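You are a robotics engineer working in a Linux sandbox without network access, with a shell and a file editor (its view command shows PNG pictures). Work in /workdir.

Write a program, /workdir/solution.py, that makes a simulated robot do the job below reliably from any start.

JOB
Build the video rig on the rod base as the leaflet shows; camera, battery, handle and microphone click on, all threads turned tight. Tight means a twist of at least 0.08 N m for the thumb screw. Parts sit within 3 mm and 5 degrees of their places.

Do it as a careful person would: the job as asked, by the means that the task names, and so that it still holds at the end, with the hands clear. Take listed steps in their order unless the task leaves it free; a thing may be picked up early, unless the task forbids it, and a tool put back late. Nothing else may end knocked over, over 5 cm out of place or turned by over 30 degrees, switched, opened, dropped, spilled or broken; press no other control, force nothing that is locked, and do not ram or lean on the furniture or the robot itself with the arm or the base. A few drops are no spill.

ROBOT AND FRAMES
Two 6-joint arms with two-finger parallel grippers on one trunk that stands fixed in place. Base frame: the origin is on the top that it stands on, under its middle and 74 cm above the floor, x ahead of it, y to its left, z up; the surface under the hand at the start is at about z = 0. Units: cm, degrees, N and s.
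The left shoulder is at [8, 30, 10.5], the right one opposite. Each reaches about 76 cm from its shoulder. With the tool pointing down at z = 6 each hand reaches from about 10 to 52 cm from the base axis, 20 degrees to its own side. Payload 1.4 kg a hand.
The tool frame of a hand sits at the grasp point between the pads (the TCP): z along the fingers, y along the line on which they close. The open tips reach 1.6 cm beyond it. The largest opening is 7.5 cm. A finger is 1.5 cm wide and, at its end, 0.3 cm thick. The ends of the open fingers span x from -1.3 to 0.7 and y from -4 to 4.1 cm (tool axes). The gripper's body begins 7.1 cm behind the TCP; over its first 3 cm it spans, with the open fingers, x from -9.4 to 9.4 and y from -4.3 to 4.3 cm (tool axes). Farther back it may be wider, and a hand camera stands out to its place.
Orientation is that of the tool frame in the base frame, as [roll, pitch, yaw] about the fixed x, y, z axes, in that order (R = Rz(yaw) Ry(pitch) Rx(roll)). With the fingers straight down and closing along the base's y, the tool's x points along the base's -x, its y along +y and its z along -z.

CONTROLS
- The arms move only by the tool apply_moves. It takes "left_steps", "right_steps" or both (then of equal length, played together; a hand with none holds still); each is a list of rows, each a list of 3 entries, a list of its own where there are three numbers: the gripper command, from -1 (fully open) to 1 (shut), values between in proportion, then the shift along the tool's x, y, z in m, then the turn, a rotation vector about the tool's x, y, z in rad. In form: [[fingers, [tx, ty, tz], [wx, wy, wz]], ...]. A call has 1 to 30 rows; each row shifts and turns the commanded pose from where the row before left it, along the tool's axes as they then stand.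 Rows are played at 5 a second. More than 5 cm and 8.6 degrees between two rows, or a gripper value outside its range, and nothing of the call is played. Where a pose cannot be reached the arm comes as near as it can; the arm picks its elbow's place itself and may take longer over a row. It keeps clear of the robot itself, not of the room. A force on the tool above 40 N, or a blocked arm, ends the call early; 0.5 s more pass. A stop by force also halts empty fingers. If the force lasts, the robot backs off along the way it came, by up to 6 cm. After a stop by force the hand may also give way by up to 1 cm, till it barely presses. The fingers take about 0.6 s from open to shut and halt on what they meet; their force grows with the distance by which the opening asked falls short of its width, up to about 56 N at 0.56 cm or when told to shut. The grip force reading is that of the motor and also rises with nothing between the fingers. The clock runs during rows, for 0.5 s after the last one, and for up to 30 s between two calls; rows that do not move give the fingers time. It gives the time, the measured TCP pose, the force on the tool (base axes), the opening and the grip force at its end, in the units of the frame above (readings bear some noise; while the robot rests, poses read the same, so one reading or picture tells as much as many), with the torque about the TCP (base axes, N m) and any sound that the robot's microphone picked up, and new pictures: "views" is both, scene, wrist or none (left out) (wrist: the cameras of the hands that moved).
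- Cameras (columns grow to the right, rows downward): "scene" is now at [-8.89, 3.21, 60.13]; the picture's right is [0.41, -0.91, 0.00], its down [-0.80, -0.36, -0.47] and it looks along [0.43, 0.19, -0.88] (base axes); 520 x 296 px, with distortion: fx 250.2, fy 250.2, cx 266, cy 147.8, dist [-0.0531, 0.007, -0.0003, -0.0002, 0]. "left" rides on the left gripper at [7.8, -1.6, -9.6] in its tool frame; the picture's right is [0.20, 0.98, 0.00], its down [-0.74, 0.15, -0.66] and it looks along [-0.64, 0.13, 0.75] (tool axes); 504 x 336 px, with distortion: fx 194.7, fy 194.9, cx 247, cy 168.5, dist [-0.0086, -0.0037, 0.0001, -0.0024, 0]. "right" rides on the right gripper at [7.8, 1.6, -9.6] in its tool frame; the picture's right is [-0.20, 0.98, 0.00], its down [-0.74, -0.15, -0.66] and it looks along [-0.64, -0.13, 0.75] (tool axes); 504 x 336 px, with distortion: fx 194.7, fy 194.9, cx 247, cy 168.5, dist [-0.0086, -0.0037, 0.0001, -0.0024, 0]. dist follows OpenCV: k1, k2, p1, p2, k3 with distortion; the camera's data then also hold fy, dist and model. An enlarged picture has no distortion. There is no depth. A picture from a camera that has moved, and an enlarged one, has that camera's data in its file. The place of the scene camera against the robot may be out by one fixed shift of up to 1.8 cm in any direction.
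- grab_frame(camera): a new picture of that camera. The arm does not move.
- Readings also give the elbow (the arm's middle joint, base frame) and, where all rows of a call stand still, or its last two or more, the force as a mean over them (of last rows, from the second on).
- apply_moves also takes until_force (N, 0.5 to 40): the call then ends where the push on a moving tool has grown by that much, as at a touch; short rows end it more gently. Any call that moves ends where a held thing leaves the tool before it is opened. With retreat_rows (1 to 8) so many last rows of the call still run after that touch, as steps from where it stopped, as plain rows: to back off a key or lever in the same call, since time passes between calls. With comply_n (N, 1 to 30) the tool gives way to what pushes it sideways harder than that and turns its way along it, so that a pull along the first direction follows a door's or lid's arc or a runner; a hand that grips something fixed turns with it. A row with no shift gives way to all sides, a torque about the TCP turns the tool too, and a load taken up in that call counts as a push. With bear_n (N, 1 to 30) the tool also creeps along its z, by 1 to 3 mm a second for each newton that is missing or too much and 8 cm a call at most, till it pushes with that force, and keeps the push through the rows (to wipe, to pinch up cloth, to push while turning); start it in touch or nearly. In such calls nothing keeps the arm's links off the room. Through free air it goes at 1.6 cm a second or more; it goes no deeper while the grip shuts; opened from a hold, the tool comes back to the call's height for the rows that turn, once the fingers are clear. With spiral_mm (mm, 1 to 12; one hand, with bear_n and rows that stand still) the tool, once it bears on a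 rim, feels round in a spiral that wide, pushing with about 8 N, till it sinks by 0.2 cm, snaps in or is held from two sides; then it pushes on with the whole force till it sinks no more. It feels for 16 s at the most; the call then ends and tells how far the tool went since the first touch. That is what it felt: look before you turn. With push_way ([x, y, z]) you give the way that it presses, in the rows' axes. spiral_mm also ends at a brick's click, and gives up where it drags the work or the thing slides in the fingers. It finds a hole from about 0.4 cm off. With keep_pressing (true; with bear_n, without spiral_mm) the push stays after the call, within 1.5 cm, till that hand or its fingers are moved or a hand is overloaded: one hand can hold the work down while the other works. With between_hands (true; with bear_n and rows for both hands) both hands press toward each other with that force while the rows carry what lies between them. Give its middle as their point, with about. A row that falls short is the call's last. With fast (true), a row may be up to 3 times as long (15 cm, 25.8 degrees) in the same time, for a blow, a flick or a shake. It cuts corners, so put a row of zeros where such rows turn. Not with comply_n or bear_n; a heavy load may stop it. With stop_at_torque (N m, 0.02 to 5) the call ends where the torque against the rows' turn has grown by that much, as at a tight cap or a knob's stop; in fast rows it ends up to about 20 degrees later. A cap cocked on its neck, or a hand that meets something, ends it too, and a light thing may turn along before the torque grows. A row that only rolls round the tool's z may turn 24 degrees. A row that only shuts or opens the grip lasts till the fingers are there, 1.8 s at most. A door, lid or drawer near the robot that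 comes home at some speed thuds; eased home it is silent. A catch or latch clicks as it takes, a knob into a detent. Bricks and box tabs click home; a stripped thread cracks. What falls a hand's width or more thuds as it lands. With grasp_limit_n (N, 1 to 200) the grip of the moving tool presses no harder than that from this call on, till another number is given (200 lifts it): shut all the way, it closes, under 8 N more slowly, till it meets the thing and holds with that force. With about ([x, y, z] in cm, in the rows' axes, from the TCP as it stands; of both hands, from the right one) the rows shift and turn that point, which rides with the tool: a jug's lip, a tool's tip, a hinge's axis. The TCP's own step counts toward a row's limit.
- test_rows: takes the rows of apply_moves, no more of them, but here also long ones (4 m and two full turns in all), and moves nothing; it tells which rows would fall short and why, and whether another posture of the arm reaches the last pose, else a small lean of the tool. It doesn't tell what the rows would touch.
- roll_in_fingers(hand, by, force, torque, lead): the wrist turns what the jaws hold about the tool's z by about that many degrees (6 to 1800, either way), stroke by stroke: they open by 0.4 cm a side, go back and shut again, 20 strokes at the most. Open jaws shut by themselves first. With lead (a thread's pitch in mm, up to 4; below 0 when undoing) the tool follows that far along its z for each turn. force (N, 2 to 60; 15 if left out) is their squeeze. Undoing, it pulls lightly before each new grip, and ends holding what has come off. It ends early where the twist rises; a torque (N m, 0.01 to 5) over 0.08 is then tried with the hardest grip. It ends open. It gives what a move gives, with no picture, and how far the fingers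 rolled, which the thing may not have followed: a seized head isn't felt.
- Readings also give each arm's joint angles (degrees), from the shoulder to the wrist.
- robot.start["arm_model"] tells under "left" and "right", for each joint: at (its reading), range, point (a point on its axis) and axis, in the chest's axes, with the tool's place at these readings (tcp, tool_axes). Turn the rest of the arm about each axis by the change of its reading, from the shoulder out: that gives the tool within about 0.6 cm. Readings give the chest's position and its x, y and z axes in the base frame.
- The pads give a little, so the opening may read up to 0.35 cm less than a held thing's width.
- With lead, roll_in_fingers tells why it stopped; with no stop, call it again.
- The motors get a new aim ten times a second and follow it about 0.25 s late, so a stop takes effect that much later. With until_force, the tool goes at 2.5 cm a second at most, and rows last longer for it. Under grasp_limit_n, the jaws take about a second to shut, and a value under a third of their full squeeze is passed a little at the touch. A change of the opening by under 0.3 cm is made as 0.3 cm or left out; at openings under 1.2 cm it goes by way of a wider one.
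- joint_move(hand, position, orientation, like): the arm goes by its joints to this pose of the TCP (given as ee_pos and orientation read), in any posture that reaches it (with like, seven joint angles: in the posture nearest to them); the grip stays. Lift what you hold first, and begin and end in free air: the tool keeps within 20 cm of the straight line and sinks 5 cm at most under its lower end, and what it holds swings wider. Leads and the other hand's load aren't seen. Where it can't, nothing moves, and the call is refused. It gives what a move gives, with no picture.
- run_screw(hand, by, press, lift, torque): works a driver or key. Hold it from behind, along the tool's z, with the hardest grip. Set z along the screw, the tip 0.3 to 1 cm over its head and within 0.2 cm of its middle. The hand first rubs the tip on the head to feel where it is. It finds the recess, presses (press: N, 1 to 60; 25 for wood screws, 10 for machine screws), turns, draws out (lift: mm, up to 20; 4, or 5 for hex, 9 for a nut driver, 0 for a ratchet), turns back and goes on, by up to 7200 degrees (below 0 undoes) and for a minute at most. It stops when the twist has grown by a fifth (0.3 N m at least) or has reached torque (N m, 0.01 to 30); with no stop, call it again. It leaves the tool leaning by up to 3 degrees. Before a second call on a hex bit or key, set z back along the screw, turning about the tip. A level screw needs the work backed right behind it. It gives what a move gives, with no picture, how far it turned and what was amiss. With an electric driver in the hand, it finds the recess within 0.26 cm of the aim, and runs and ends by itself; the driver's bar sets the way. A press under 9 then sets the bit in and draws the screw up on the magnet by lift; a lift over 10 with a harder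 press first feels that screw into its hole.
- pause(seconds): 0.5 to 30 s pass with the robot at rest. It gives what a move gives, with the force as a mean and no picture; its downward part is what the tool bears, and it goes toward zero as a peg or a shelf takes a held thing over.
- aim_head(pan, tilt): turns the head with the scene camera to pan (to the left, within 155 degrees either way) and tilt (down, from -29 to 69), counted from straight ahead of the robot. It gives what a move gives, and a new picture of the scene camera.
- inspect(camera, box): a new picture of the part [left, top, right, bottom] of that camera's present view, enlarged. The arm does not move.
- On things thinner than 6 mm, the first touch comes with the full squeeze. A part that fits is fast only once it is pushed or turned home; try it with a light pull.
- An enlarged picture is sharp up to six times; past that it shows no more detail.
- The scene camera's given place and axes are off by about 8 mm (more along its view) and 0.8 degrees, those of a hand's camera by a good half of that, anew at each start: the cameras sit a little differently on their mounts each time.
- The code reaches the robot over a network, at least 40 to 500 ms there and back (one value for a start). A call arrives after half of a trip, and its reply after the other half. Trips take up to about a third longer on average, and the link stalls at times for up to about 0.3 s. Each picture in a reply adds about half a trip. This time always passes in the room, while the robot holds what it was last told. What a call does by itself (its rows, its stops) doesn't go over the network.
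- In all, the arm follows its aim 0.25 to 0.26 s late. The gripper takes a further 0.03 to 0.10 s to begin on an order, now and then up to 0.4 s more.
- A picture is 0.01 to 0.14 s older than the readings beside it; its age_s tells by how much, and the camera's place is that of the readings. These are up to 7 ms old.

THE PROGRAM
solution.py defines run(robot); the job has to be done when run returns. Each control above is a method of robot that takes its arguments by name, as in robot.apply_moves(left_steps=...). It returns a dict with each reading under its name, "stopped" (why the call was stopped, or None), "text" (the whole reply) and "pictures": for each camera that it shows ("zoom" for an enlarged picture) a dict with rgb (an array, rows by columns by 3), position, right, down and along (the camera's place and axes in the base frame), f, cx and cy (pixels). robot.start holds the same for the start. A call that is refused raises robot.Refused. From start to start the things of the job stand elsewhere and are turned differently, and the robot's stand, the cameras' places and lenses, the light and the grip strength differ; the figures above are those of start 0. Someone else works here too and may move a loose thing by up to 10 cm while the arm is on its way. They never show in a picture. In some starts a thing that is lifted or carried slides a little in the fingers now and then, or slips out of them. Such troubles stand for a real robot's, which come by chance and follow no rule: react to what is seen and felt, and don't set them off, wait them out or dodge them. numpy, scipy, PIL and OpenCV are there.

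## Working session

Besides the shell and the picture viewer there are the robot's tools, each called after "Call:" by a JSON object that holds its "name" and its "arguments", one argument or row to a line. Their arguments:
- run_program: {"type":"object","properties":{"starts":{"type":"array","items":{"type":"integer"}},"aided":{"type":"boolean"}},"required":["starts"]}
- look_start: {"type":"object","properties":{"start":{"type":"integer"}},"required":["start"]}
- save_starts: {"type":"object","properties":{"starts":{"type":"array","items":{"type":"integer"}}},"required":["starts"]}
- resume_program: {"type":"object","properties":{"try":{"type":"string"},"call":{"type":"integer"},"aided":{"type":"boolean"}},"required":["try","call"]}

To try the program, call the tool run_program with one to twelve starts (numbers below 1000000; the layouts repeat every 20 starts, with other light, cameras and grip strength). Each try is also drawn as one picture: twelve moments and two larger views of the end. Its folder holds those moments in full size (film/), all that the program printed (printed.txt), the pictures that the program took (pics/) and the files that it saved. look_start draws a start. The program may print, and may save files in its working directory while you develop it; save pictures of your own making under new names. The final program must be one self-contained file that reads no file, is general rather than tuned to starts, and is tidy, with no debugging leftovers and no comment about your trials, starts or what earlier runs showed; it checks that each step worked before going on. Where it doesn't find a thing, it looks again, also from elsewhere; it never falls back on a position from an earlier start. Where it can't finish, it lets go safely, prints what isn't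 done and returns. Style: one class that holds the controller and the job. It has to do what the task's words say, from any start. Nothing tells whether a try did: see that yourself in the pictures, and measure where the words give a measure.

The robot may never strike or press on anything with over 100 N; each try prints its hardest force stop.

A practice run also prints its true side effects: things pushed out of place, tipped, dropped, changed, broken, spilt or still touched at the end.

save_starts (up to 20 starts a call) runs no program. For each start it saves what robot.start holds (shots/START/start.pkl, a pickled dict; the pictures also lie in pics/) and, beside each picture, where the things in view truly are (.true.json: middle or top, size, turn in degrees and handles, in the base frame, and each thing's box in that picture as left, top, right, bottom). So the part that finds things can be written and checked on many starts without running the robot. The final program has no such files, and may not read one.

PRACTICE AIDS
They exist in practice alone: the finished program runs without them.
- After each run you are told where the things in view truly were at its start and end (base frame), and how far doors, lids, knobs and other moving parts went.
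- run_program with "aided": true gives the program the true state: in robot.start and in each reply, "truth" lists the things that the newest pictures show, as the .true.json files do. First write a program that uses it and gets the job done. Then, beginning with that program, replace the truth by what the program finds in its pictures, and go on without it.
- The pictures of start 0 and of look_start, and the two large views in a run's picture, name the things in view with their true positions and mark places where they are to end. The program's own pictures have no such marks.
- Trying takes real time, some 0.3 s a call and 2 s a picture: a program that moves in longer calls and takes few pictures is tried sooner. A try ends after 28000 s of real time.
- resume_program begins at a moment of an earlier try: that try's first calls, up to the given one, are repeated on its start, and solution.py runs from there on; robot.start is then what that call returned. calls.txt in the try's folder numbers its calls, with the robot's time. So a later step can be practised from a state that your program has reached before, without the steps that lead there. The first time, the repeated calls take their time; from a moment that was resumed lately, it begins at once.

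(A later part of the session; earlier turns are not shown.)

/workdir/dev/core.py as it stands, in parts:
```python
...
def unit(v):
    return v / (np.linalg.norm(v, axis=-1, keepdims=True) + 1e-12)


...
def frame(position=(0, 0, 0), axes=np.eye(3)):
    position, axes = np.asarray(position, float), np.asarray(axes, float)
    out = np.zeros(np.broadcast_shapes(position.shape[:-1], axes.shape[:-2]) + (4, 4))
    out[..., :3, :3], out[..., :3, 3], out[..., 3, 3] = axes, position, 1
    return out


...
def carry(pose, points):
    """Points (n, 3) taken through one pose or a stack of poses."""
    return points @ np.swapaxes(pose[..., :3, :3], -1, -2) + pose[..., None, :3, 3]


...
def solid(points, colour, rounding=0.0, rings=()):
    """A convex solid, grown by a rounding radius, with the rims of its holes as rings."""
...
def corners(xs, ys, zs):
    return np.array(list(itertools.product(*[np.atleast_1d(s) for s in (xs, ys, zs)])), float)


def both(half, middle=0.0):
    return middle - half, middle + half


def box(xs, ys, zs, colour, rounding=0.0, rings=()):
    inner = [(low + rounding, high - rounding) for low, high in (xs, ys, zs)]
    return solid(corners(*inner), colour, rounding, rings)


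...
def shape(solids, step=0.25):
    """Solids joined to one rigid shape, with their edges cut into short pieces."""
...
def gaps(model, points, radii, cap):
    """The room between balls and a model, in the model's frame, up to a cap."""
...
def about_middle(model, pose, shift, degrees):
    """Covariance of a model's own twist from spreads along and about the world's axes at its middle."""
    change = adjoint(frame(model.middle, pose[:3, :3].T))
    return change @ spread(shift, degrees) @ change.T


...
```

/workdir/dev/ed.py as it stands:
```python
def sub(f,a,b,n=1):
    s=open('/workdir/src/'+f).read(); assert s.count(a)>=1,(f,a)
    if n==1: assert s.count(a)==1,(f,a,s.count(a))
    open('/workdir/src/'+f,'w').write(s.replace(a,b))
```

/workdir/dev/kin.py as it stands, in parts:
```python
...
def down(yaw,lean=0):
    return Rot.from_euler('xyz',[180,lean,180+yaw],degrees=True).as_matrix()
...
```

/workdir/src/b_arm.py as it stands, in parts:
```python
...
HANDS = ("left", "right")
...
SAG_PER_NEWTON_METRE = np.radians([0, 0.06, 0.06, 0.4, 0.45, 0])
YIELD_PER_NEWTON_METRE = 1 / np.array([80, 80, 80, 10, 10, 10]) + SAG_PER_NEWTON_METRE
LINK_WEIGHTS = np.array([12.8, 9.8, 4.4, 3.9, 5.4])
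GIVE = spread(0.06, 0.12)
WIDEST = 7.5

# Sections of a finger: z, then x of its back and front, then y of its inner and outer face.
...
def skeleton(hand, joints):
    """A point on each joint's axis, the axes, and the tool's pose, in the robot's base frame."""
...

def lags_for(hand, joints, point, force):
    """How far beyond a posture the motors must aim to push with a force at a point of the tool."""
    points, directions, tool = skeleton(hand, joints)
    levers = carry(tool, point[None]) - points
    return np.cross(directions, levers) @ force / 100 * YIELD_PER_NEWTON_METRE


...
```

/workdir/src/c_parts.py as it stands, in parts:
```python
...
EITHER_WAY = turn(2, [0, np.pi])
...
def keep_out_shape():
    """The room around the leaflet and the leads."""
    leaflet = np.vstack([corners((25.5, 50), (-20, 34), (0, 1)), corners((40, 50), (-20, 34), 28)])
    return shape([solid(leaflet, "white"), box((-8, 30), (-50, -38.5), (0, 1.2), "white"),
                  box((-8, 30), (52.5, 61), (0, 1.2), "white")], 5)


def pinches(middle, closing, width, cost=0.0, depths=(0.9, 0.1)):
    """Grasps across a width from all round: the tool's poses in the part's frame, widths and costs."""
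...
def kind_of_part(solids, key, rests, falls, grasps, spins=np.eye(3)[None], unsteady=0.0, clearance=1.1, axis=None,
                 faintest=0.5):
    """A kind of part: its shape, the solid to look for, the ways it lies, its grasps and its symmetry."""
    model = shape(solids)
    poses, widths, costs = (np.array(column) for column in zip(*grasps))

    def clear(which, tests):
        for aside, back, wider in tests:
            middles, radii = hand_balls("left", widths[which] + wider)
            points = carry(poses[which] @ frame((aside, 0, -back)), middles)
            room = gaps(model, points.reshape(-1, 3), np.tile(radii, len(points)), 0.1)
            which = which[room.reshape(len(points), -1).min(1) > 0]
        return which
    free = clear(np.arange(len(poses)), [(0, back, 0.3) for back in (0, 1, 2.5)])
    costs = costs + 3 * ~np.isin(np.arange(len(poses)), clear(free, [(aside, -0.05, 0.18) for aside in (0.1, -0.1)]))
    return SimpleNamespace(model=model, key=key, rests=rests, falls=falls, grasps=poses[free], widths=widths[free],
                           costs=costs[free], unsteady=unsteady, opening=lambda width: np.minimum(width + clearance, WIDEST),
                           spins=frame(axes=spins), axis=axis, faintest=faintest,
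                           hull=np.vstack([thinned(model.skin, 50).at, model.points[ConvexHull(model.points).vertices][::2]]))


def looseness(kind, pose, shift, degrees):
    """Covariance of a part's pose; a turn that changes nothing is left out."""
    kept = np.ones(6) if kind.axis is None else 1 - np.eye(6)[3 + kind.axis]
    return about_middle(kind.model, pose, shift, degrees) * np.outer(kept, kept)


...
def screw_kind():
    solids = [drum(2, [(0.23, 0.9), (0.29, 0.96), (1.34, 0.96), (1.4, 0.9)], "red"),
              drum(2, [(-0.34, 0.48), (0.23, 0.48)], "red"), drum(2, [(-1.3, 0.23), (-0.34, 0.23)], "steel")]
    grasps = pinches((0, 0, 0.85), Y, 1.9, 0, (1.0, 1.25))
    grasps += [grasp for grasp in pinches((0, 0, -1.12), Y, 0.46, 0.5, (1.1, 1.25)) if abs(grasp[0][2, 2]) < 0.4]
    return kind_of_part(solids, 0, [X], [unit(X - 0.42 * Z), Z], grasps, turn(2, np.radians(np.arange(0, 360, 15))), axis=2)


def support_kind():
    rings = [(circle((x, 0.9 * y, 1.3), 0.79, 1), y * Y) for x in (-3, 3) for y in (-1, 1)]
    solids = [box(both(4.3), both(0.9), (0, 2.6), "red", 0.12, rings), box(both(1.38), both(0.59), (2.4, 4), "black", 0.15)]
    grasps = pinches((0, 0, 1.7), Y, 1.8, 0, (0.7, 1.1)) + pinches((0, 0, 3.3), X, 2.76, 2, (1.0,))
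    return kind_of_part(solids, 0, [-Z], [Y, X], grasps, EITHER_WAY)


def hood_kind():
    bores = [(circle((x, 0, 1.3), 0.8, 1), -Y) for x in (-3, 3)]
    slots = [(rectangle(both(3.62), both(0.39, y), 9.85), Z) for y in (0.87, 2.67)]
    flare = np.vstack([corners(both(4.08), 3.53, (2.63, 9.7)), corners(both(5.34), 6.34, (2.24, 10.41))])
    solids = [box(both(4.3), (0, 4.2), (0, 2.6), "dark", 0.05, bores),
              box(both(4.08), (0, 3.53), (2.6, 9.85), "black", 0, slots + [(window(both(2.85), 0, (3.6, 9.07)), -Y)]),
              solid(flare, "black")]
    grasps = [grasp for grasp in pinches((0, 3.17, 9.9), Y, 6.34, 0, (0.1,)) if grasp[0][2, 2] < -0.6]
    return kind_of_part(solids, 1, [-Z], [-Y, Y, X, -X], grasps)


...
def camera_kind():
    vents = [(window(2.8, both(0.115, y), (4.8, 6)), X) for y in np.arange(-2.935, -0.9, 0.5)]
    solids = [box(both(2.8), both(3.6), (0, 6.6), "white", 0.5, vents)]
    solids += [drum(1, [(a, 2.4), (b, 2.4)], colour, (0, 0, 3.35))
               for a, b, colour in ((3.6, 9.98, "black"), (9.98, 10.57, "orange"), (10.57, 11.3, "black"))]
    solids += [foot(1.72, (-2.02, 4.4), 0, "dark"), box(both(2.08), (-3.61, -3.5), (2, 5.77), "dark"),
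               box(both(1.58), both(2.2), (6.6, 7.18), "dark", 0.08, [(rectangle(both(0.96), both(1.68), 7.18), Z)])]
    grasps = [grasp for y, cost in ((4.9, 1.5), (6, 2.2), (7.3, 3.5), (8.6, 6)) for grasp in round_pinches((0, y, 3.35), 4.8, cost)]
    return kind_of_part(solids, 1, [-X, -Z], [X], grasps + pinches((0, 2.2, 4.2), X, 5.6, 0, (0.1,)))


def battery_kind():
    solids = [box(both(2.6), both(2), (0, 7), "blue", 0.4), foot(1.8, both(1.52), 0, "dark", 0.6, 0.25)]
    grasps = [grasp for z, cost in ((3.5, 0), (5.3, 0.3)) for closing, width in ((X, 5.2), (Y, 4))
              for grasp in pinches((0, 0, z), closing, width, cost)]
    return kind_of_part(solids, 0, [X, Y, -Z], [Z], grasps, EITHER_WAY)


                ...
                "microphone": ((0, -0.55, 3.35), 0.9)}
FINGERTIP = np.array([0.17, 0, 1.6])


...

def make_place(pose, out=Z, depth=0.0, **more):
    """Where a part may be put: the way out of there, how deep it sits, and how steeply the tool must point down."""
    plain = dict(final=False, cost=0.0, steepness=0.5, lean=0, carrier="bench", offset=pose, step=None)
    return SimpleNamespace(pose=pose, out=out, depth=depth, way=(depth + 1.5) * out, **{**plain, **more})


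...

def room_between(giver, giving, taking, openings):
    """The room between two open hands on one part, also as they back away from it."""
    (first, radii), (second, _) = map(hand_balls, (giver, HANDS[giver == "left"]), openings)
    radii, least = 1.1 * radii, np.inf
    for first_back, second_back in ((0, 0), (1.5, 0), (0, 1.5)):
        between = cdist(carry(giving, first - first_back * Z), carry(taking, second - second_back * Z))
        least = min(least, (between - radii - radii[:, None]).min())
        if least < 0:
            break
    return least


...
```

View /tmp/ov.png

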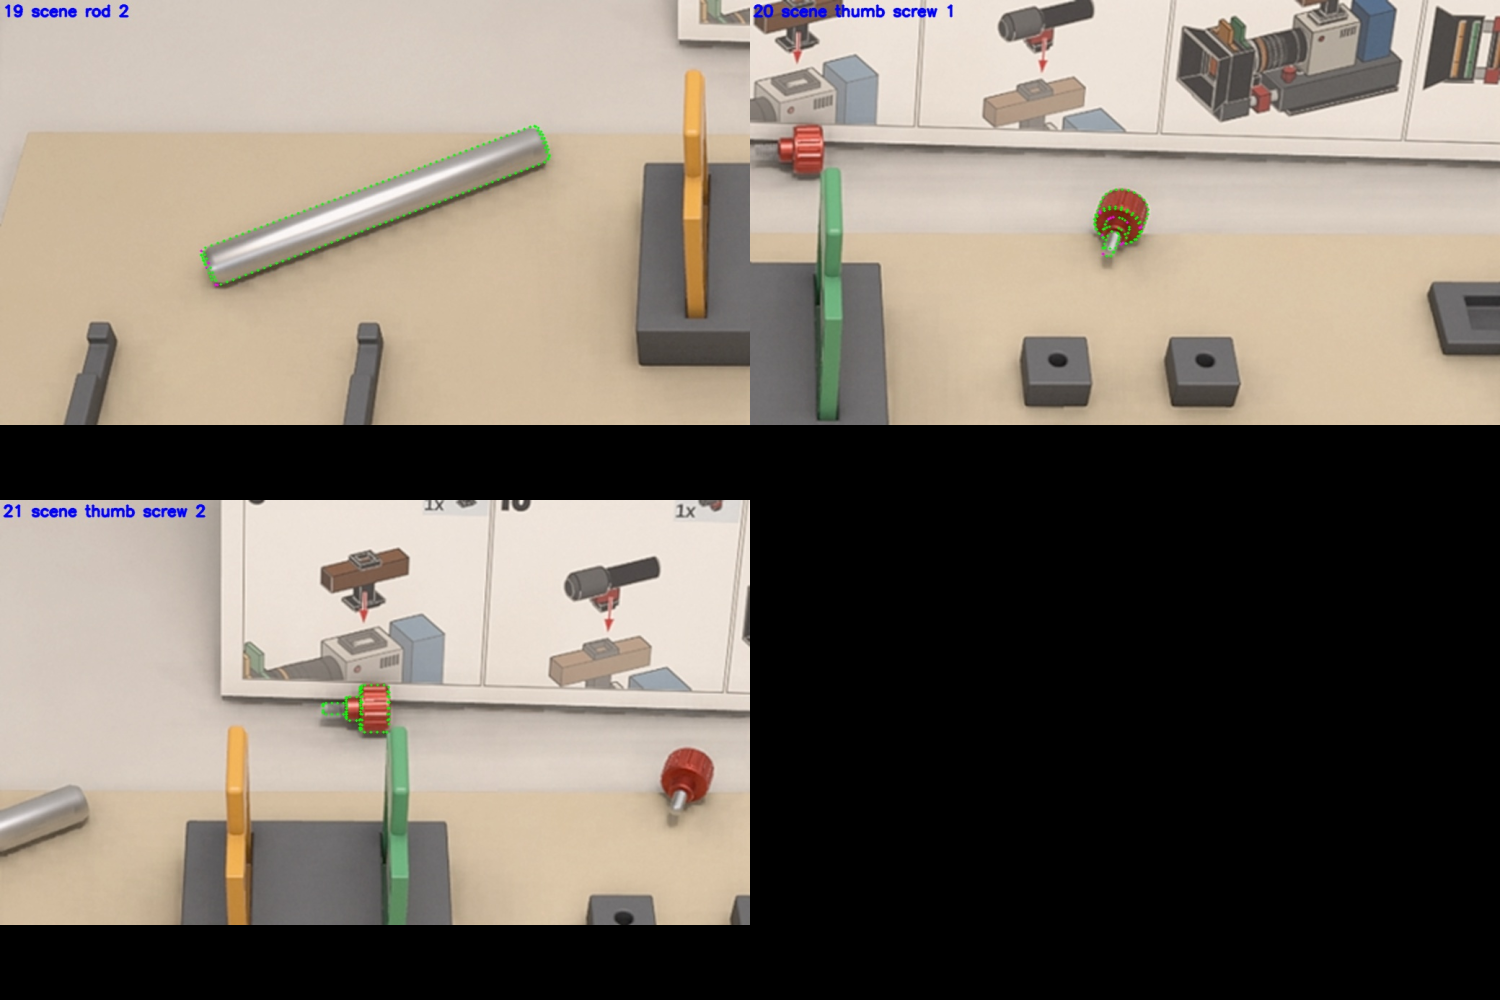

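```bash
cd /workdir; cp -r src /workdir/src_045; cat dev/ed.py; cat dev/t25.py
```

```text
def sub(f,a,b,n=1):
    s=open('/workdir/src/'+f).read(); assert s.count(a)>=1,(f,a)
    if n==1: assert s.count(a)==1,(f,a,s.count(a))
    open('/workdir/src/'+f,'w').write(s.replace(a,b))
# offline test of the job's planning and routing with ideal motions
from core import *
import os,pickle,time,glob,sys
np.set_printoptions(suppress=True,linewidth=170,precision=2)
db=pickle.load(open('db.pkl','rb'))
class Fake:
    class Refused(Exception): pass
    def __init__(s,n): s.start=pickle.load(open(f'/workdir/shots/{n}/start.pkl','rb'))
KN={'mic':'microphone','slide':'orange'}
lean=lambda T:int(np.degrees(np.arccos(-T[2,2].clip(-1,1))))
class Ideal(RigBuilder):
    def joints(s,h): return s.q[h]
    def opening(s,h): return s.w[h]
    def drive(s,h,path): s.q[h]=path[-1]
    def shake(s,h,path,*a): s.q[h]=path[-1]
    def settle(s,h,tool,*a): s.q[h]=s.joints_for(h,tool)
    def relax(s,h): pass
    def regard(s,*a,**k): return True
    def review(s,*a,**k): return True
    def survey(s):
        for h in HANDS:
            if s.held(h) is None: s.park(h)
    def look_around(s): pass
    def set_fingers(s,h,w,**k):
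        s.grip[h]=1 if w==0 else 0
        s.w[h]=w if w else s.doing[1].width-.1
    def seize(s,name,move):
        s.txt+=f' {name[:3]}{name[-1] if name[-1] in "12" else ""}:{move.hand[0]}{"H" if s.parents[name] in HANDS else ""}{lean(s.pose(name)@move.grasp)}';RigBuilder.seize(s,name,move)
    def screw_in(s,name,move):
        s.advance(name,move,0,1);s.fastened.add(name)
    def advance(s,name,move,gap,*a): return RigBuilder.advance(s,name,move,max(gap,0),*a)
    def put(s,name,move):
        s.txt+='>'+('' if move.to.step else 'S' if move.to.depth else 'A' if move.to.final else 'T')+str(lean(move.to.pose@move.turn@move.grasp));RigBuilder.put(s,name,move)
    def push(s,*a): s.fastened.add(s.doing[0]);s.q[a[0]]=a[1]
    def persist(s,action,*a):
        def wrapped(*a):
            try: action(*a)
            except RuntimeError as e:
                import traceback;s.txt+=f' !!{e} {[f.name for f in traceback.extract_tb(e.__traceback__)][-4:-1]}'
                raise
        return RigBuilder.persist(s,wrapped,*a)
def make(sid):
    ds=[d for d in db if d['id']==sid]
    j=Ideal.__new__(Ideal);j.q={h:parked(h) for h in HANDS};j.w={h:7.5 for h in HANDS};j.txt='';j.__init__(Fake(3));j.values['stand']=frame(-ds[0]['b']);j.margin=1.5
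    j.free_base()
    for d in ds:
        k=KN.get(d['kind'],d['kind'])
        if k=='orange': continue
        n=[n for n in j.missing() if PARTS[n]==k][0];j.add(n,'bench',d['pose'],spread(.1,1));j.parts[n]=j.kinds[k];j.ground(n)
    for k in ('green','orange'): j.add(k+' filter','bench',SEATS[k][0],GIVE);j.parts[k+' filter']=j.kinds[k]
    return j,ds
if __name__=='__main__':
  import io,contextlib
  for sid in sorted({d['id'] for d in db}):
    if sys.argv[1:] and sid[9:] not in sys.argv[1:]: continue
    j,ds=make(sid);t=time.time();miss=j.missing()
    for step in STEPS:
        if not any(PARTS[n]==STEPS[step][0] for n in j.loose()):
            if step=='hood':j.add('hood','base',frame(STEPS[step][2]),GIVE);j.parts['hood']=j.kinds['hood'];j.entered['hood']=SimpleNamespace(to=j.goal(step),turn=np.eye(4));j.placed[step]='hood'
            continue
        with contextlib.redirect_stdout(io.StringIO()):
            if not j.persist(j.fit,step): j.txt+=' FAILED';break
    print('==',sid,ds[0]['b'][:2],miss,j.txt[:900],f'[{time.time()-t:.0f}s]',flush=True)
```

```bash
cd /workdir/dev; cat > e1.py <<'E'
from ed import sub
# ---- arm
sub('b_arm.py','''YIELD_PER_NEWTON_METRE = 1 / np.array([80, 80, 80, 10, 10, 10]) + SAG_PER_NEWTON_METRE
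''','''STIFFNESS = np.array([80, 80, 80, 10, 10, 10])
''')
sub('b_arm.py','''def lags_for(hand, joints, point, force):
    """How far beyond a posture the motors must aim to push with a force at a point of the tool."""
    points, directions, tool = skeleton(hand, joints)
    levers = carry(tool, point[None]) - points
    return np.cross(directions, levers) @ force / 100 * YIELD_PER_NEWTON_METRE
''','''def torques(hand, joints, point, weight):
    """The torque on each joint from a weight at a point of the tool."""
    points, directions, tool = skeleton(hand, joints)
    return np.cross(directions, carry(tool, point[..., None, :]) - points) @ Z * -weight / 100


def droop(hand, joints, point, weight):
    """By how many degrees such a weight turns the tool away from the motors' aim."""
    yielded = (torques(hand, joints, point, weight) / STIFFNESS)[..., None] * skeleton(hand, joints)[1]
    return np.degrees(np.linalg.norm(yielded.sum(-2), axis=-1))


def lags_for(hand, joints, force):
    """How far beyond a posture the motors must aim to press down with the fingertips."""
    return torques(hand, joints, FINGERTIP, force) * (1 / STIFFNESS + SAG_PER_NEWTON_METRE)
''')
sub('b_arm.py','''WIDEST = 7.5
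''','''WIDEST, MOST_DROOP = 7.5, 7.0
FINGERTIP = np.array([0.17, 0, 1.6])
''')
sub('c_parts.py','''FINGERTIP = np.array([0.17, 0, 1.6])
''','')
# ---- parts
sub('c_parts.py','corners((25.5, 50), (-20, 34), (0, 1))','corners((27.2, 50), (-20, 34), (0, 2.5))')
sub('c_parts.py','''                 faintest=0.5):
    """A kind of part: its shape, the solid to look for, the ways it lies, its grasps and its symmetry."""
    model = shape(solids)
''','''                 faintest=0.5, weight=0.0, hollow=None):
    """A kind of part: its shape, the solid to look for, the ways it lies, its grasps and its symmetry."""
    model = shape(solids)
    matter = model if hollow is None else shape(hollow, 5)
''')
sub('c_parts.py','room = gaps(model, points.reshape(-1, 3), np.tile(radii, len(points)), 0.1)','room = gaps(matter, points.reshape(-1, 3), np.tile(radii, len(points)), 0.1)')
sub('c_parts.py','spins=frame(axes=spins), axis=axis, faintest=faintest,','spins=frame(axes=spins), axis=axis, faintest=faintest, weight=weight,')
sub('c_parts.py','''def looseness(kind, pose, shift, degrees):
    """Covariance of a part's pose; a turn that changes nothing is left out."""
    kept = np.ones(6) if kind.axis is None else 1 - np.eye(6)[3 + kind.axis]
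    return about_middle(kind.model, pose, shift, degrees) * np.outer(kept, kept)
''','''def without_spin(kind, cov):
    """Covariance of a part's pose without the turn that changes nothing."""
    kept = np.ones(6) if kind.axis is None else 1 - np.eye(6)[3 + kind.axis]
    return cov * np.outer(kept, kept)


def looseness(kind, pose, shift, degrees):
    return without_spin(kind, about_middle(kind.model, pose, shift, degrees))
''')
sub('c_parts.py','''    return kind_of_part(solids, 0, [X], [unit(X - 0.42 * Z), Z], grasps,''','''    grasps += [grasp for grasp in pinches((0, 0, 0.05), Z, 2.7, 2.5, (1.2,)) if grasp[0][0, 2] > 0.999]
    return kind_of_part(solids, 0, [X], [unit(X - 0.42 * Z), Z], grasps,''')
sub('c_parts.py','''pinches((0, 0, 3.3), X, 2.76, 2, (1.0,))
''','''pinches((0, 0, 3.3), X, 2.76, 2, (1.0,))
    grasps += [grasp for x in (-3.2, 3.2) for grasp in pinches((x, 0, 1.3), Z, 2.6, 3, (1.1,))]
''')
sub('c_parts.py','''    grasps = [grasp for grasp in pinches((0, 3.17, 9.9), Y, 6.34, 0, (0.1,)) if grasp[0][2, 2] < -0.6]
    return kind_of_part(solids, 1, [-Z], [-Y, Y, X, -X], grasps)
''','''    hollow = [solids[0], box(both(4.08), (0, 3.53), (2.6, 3.6), "black"), box(both(4.08), (0, 3.53), (9.07, 9.85), "black")]
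    hollow += [box(xs, (0, 3.53), (3.6, 9.07), "black") for xs in ((-4.08, -2.85), (2.85, 4.08))]
    hollow += [solid(np.vstack([flare[wall], flare[wall] + 0.2 * inward]), "black")
               for wall, inward in (([0, 1, 4, 5], X), ([2, 3, 6, 7], -X), ([0, 2, 4, 6], Z), ([1, 3, 5, 7], -Z))]
    grasps = []
    for middle, closing, width, cost, way in (
            ((0, 3.17, 9.9), Y, 6.34, 0, -Z), ((3.9, 3.17, 6.3), Y, 6.34, 2, -X), ((-3.9, 3.17, 6.3), Y, 6.34, 2, X),
            ((0, 2.1, 0.9), Y, 4.2, 3, Z), ((0, 0.9, 9.46), Z, 0.78, 3, Y), ((0, 0.9, 1.8), Z, 3.6, 3, Y),
            ((3.47, 0.9, 6.3), X, 1.23, 3, Y), ((-3.47, 0.9, 6.3), X, 1.23, 3, Y), ((0, 5.4, 10.07), unit(Z - 0.25 * Y), 0.25, 3, -Y),
            ((4.81, 5.4, 6.3), unit(X - 0.45 * Y), 0.25, 3, -Y), ((-4.81, 5.4, 6.3), unit(X + 0.45 * Y), 0.25, 3, -Y)):
        grasps += [grasp for grasp in pinches(middle, closing, width, cost, (0.1 if width > 6 else 0.6,)) if grasp[0][:3, 2] @ way > 0.6]
    falls = [-Y, Y, unit(X - 0.16 * Y), unit(-X - 0.16 * Y), unit(Z - 0.09 * Y)]
    return kind_of_part(solids, 1, [-Z], falls, grasps, hollow=hollow, weight=0.6)
''')
sub('c_parts.py','''grasps + pinches((0, 2.2, 4.2), X, 5.6, 0, (0.1,)))''','''grasps + pinches((0, 2.2, 4.2), X, 5.6, 0, (0.1,)), weight=4.4)''')
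sub('c_parts.py','''[X, Y, -Z], [Z], grasps, EITHER_WAY)''','''[X, Y, -Z], [Z], grasps, EITHER_WAY, weight=2.6)''')
sub('c_parts.py','''def make_place(pose, out=Z, depth=0.0, **more):
    """Where a part may be put: the way out of there, how deep it sits, and how steeply the tool must point down."""
    plain = dict(final=False, cost=0.0, steepness=0.5, lean=0, carrier="bench", offset=pose, step=None)
    return SimpleNamespace(pose=pose, out=out, depth=depth, way=(depth + 1.5) * out, **{**plain, **more})
''','''def make_place(offset, out=Z, depth=0.0, origin=np.eye(4), **more):
    """Where a part may be put on a carrier: the way out, how deep it sits, and how steeply the tool must point down."""
    plain = dict(final=False, cost=0.0, steepness=0.5, lean=0, carrier="bench", step=None)
    return SimpleNamespace(pose=origin @ offset, offset=offset, out=out, depth=depth,
                           way=(depth + 1.5) * origin[:3, :3] @ out, **{**plain, **more})
''')
sub('c_parts.py','''def room_between(giver, giving, taking, openings):
    """The room between two open hands on one part, also as they back away from it."""
    (first, radii), (second, _) = map(hand_balls, (giver, HANDS[giver == "left"]), openings)
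    radii, least = 1.1 * radii, np.inf
    for first_back, second_back in ((0, 0), (1.5, 0), (0, 1.5)):
        between = cdist(carry(giving, first - first_back * Z), carry(taking, second - second_back * Z))
        least = min(least, (between - radii - radii[:, None]).min())
        if least < 0:
            break
    return least
''','''def room_between(giver, grasps, widths, openings):
    """The room between two hands on one part while either of them opens and backs away."""
    hands, least = (giver, HANDS[giver == "left"]), np.inf
    for mover, share, back in ((0, 0, 0), (0, 1, 0), (1, 1, 0), (0, 0.5, 0), (1, 0.5, 0), (0, 1, 1.5), (1, 1, 1.5)):
        moving = np.eye(2)[mover]
        (first, radii), (second, _) = map(hand_balls, hands, widths + share * moving * (openings - widths))
        between = cdist(carry(grasps[0], first - back * moving[0] * Z), carry(grasps[1], second - back * moving[1] * Z))
        least = min(least, (between - 1.1 * (radii + radii[:, None])).min())
        if least < 0.2:
            break
    return least
''')
E
python3 e1.py; grep -n "ghost\|mishaps\|lags_for\|\.out\b\|doubt(" ../src/*.py | cut -c1-170
```

```text
../src/b_arm.py:95:def lags_for(hand, joints, force):
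../src/d_belief.py:16:        self.parts, self.placed, self.mishaps, self.board, self.motors = {}, {}, {}, {}, {}
../src/d_belief.py:73:    def doubt(self, name, shift, degrees):
../src/d_belief.py:248:            self.doubt("base", (0.02, 0.02, 0.005), (0.02, 0.02, 0.1))
../src/f_plan.py:74:        grasps = SimpleNamespace(poses=kind.grasps, widths=kind.widths, costs=kind.costs + self.mishaps.get(name, 0), pairs={})
../src/g_hands.py:12:            slips = [(0.1 + shift * np.abs(self.entered[name].to.out), 3) for shift, _ in slips]
../src/g_hands.py:24:            self.doubt(name, 0.1, 0.5)
../src/g_hands.py:55:        self.doubt(name, 0.15, 2.5)
../src/g_hands.py:63:        return shifted(self.pose(place.carrier) @ place.offset @ move.turn, gap * place.out) @ inverse(self.values[name])
../src/g_hands.py:69:        return error[:3] @ np.r_[self.model(name).middle, 1] @ place.out
../src/g_hands.py:79:        ahead = points @ (move.to.out @ self.pose(name)[:3, :3])
../src/g_hands.py:81:                    carry(self.values[name], points[ahead < ahead.min() + 0.3]), move.to.out)
../src/g_hands.py:86:        first = unit(np.cross(place.out, X))
../src/g_hands.py:88:            aside = radius * (np.cos(angle) * first + np.sin(angle) * np.cross(place.out, first))
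../src/g_hands.py:93:            self.doubt(name, 0.05, 1.5)
../src/g_hands.py:124:                self.doubt(name, 0.03, 0.3)
../src/g_hands.py:140:                self.doubt(name, 0.1, 2.0)
../src/g_hands.py:168:            self.doubt(name, (0.02, 0.02, 0.1), 0.5)
../src/g_hands.py:188:        self.doubt(name, 0.15, 2.5)
../src/g_hands.py:198:            pose = shifted(place.offset @ move.turn, self.gap(name, move) * place.out)
../src/g_hands.py:199:            play = (0.04 + 0.2 * np.abs(place.out), 0.7) if place.depth > 2 else (0.15, 2.5)
../src/g_hands.py:226:            lags = lags_for(hand, joints, FINGERTIP, -30 * Z)
../src/g_hands.py:257:        self.doubt(name, 0.15, 1.0)
../src/g_hands.py:261:        lags = np.outer(forces, lags_for(hand, posture, FINGERTIP, -Z))
../src/h_job.py:45:                self.doubt(name, 0.1, 1.0)
../src/h_job.py:156:            self.mishaps[name] = self.mishaps.get(name, 0) + 1.2 * np.any((distance < 1.5) & (angle < 17), 0)
../src/h_job.py:161:                self.doubt(held, 0.5, 8)
../src/h_job.py:166:                self.doubt(held, 0.3, 5)
../src/h_job.py:198:            self.doubt(name, 0.15, 1.0)
```

```bash
cd /workdir; ls; wc -l src/*; ls dev | head -100
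```

```text
dev
pics
runs
shots
solution.py
src
src_045
start0
   479 src/a_geo.py
   174 src/b_arm.py
   276 src/c_parts.py
   390 src/d_belief.py
   184 src/e_move.py
   197 src/f_plan.py
   263 src/g_hands.py
   222 src/h_job.py
  2185 total
__pycache__
arm.pkl
boot.py
boot2.py
build.py
core.py
db.pkl
dt.sh
e1.py
ed.py
fit.py
geo.py
hooks.py
hv.pkl
k2.py
kin.py
lay.py
lg.sh
models.py
mont.py
ov.py
replay.py
sm.sh
t10.py
t11.py
t12.py
t13.py
t14.py
t15.py
t16.py
t17.py
t18.py
t19.py
t2.py
t20.py
t21.py
t22.py
t23.py
t24.py
t25.py
t26.py
t27.py
t28.py
t29.py
t3.py
t30.py
t4.py
t5.py
t6.py
t7.py
t8.py
t9.py
viz.py
x1.py
x2.py
x3.py
x4.py
x5.py
```

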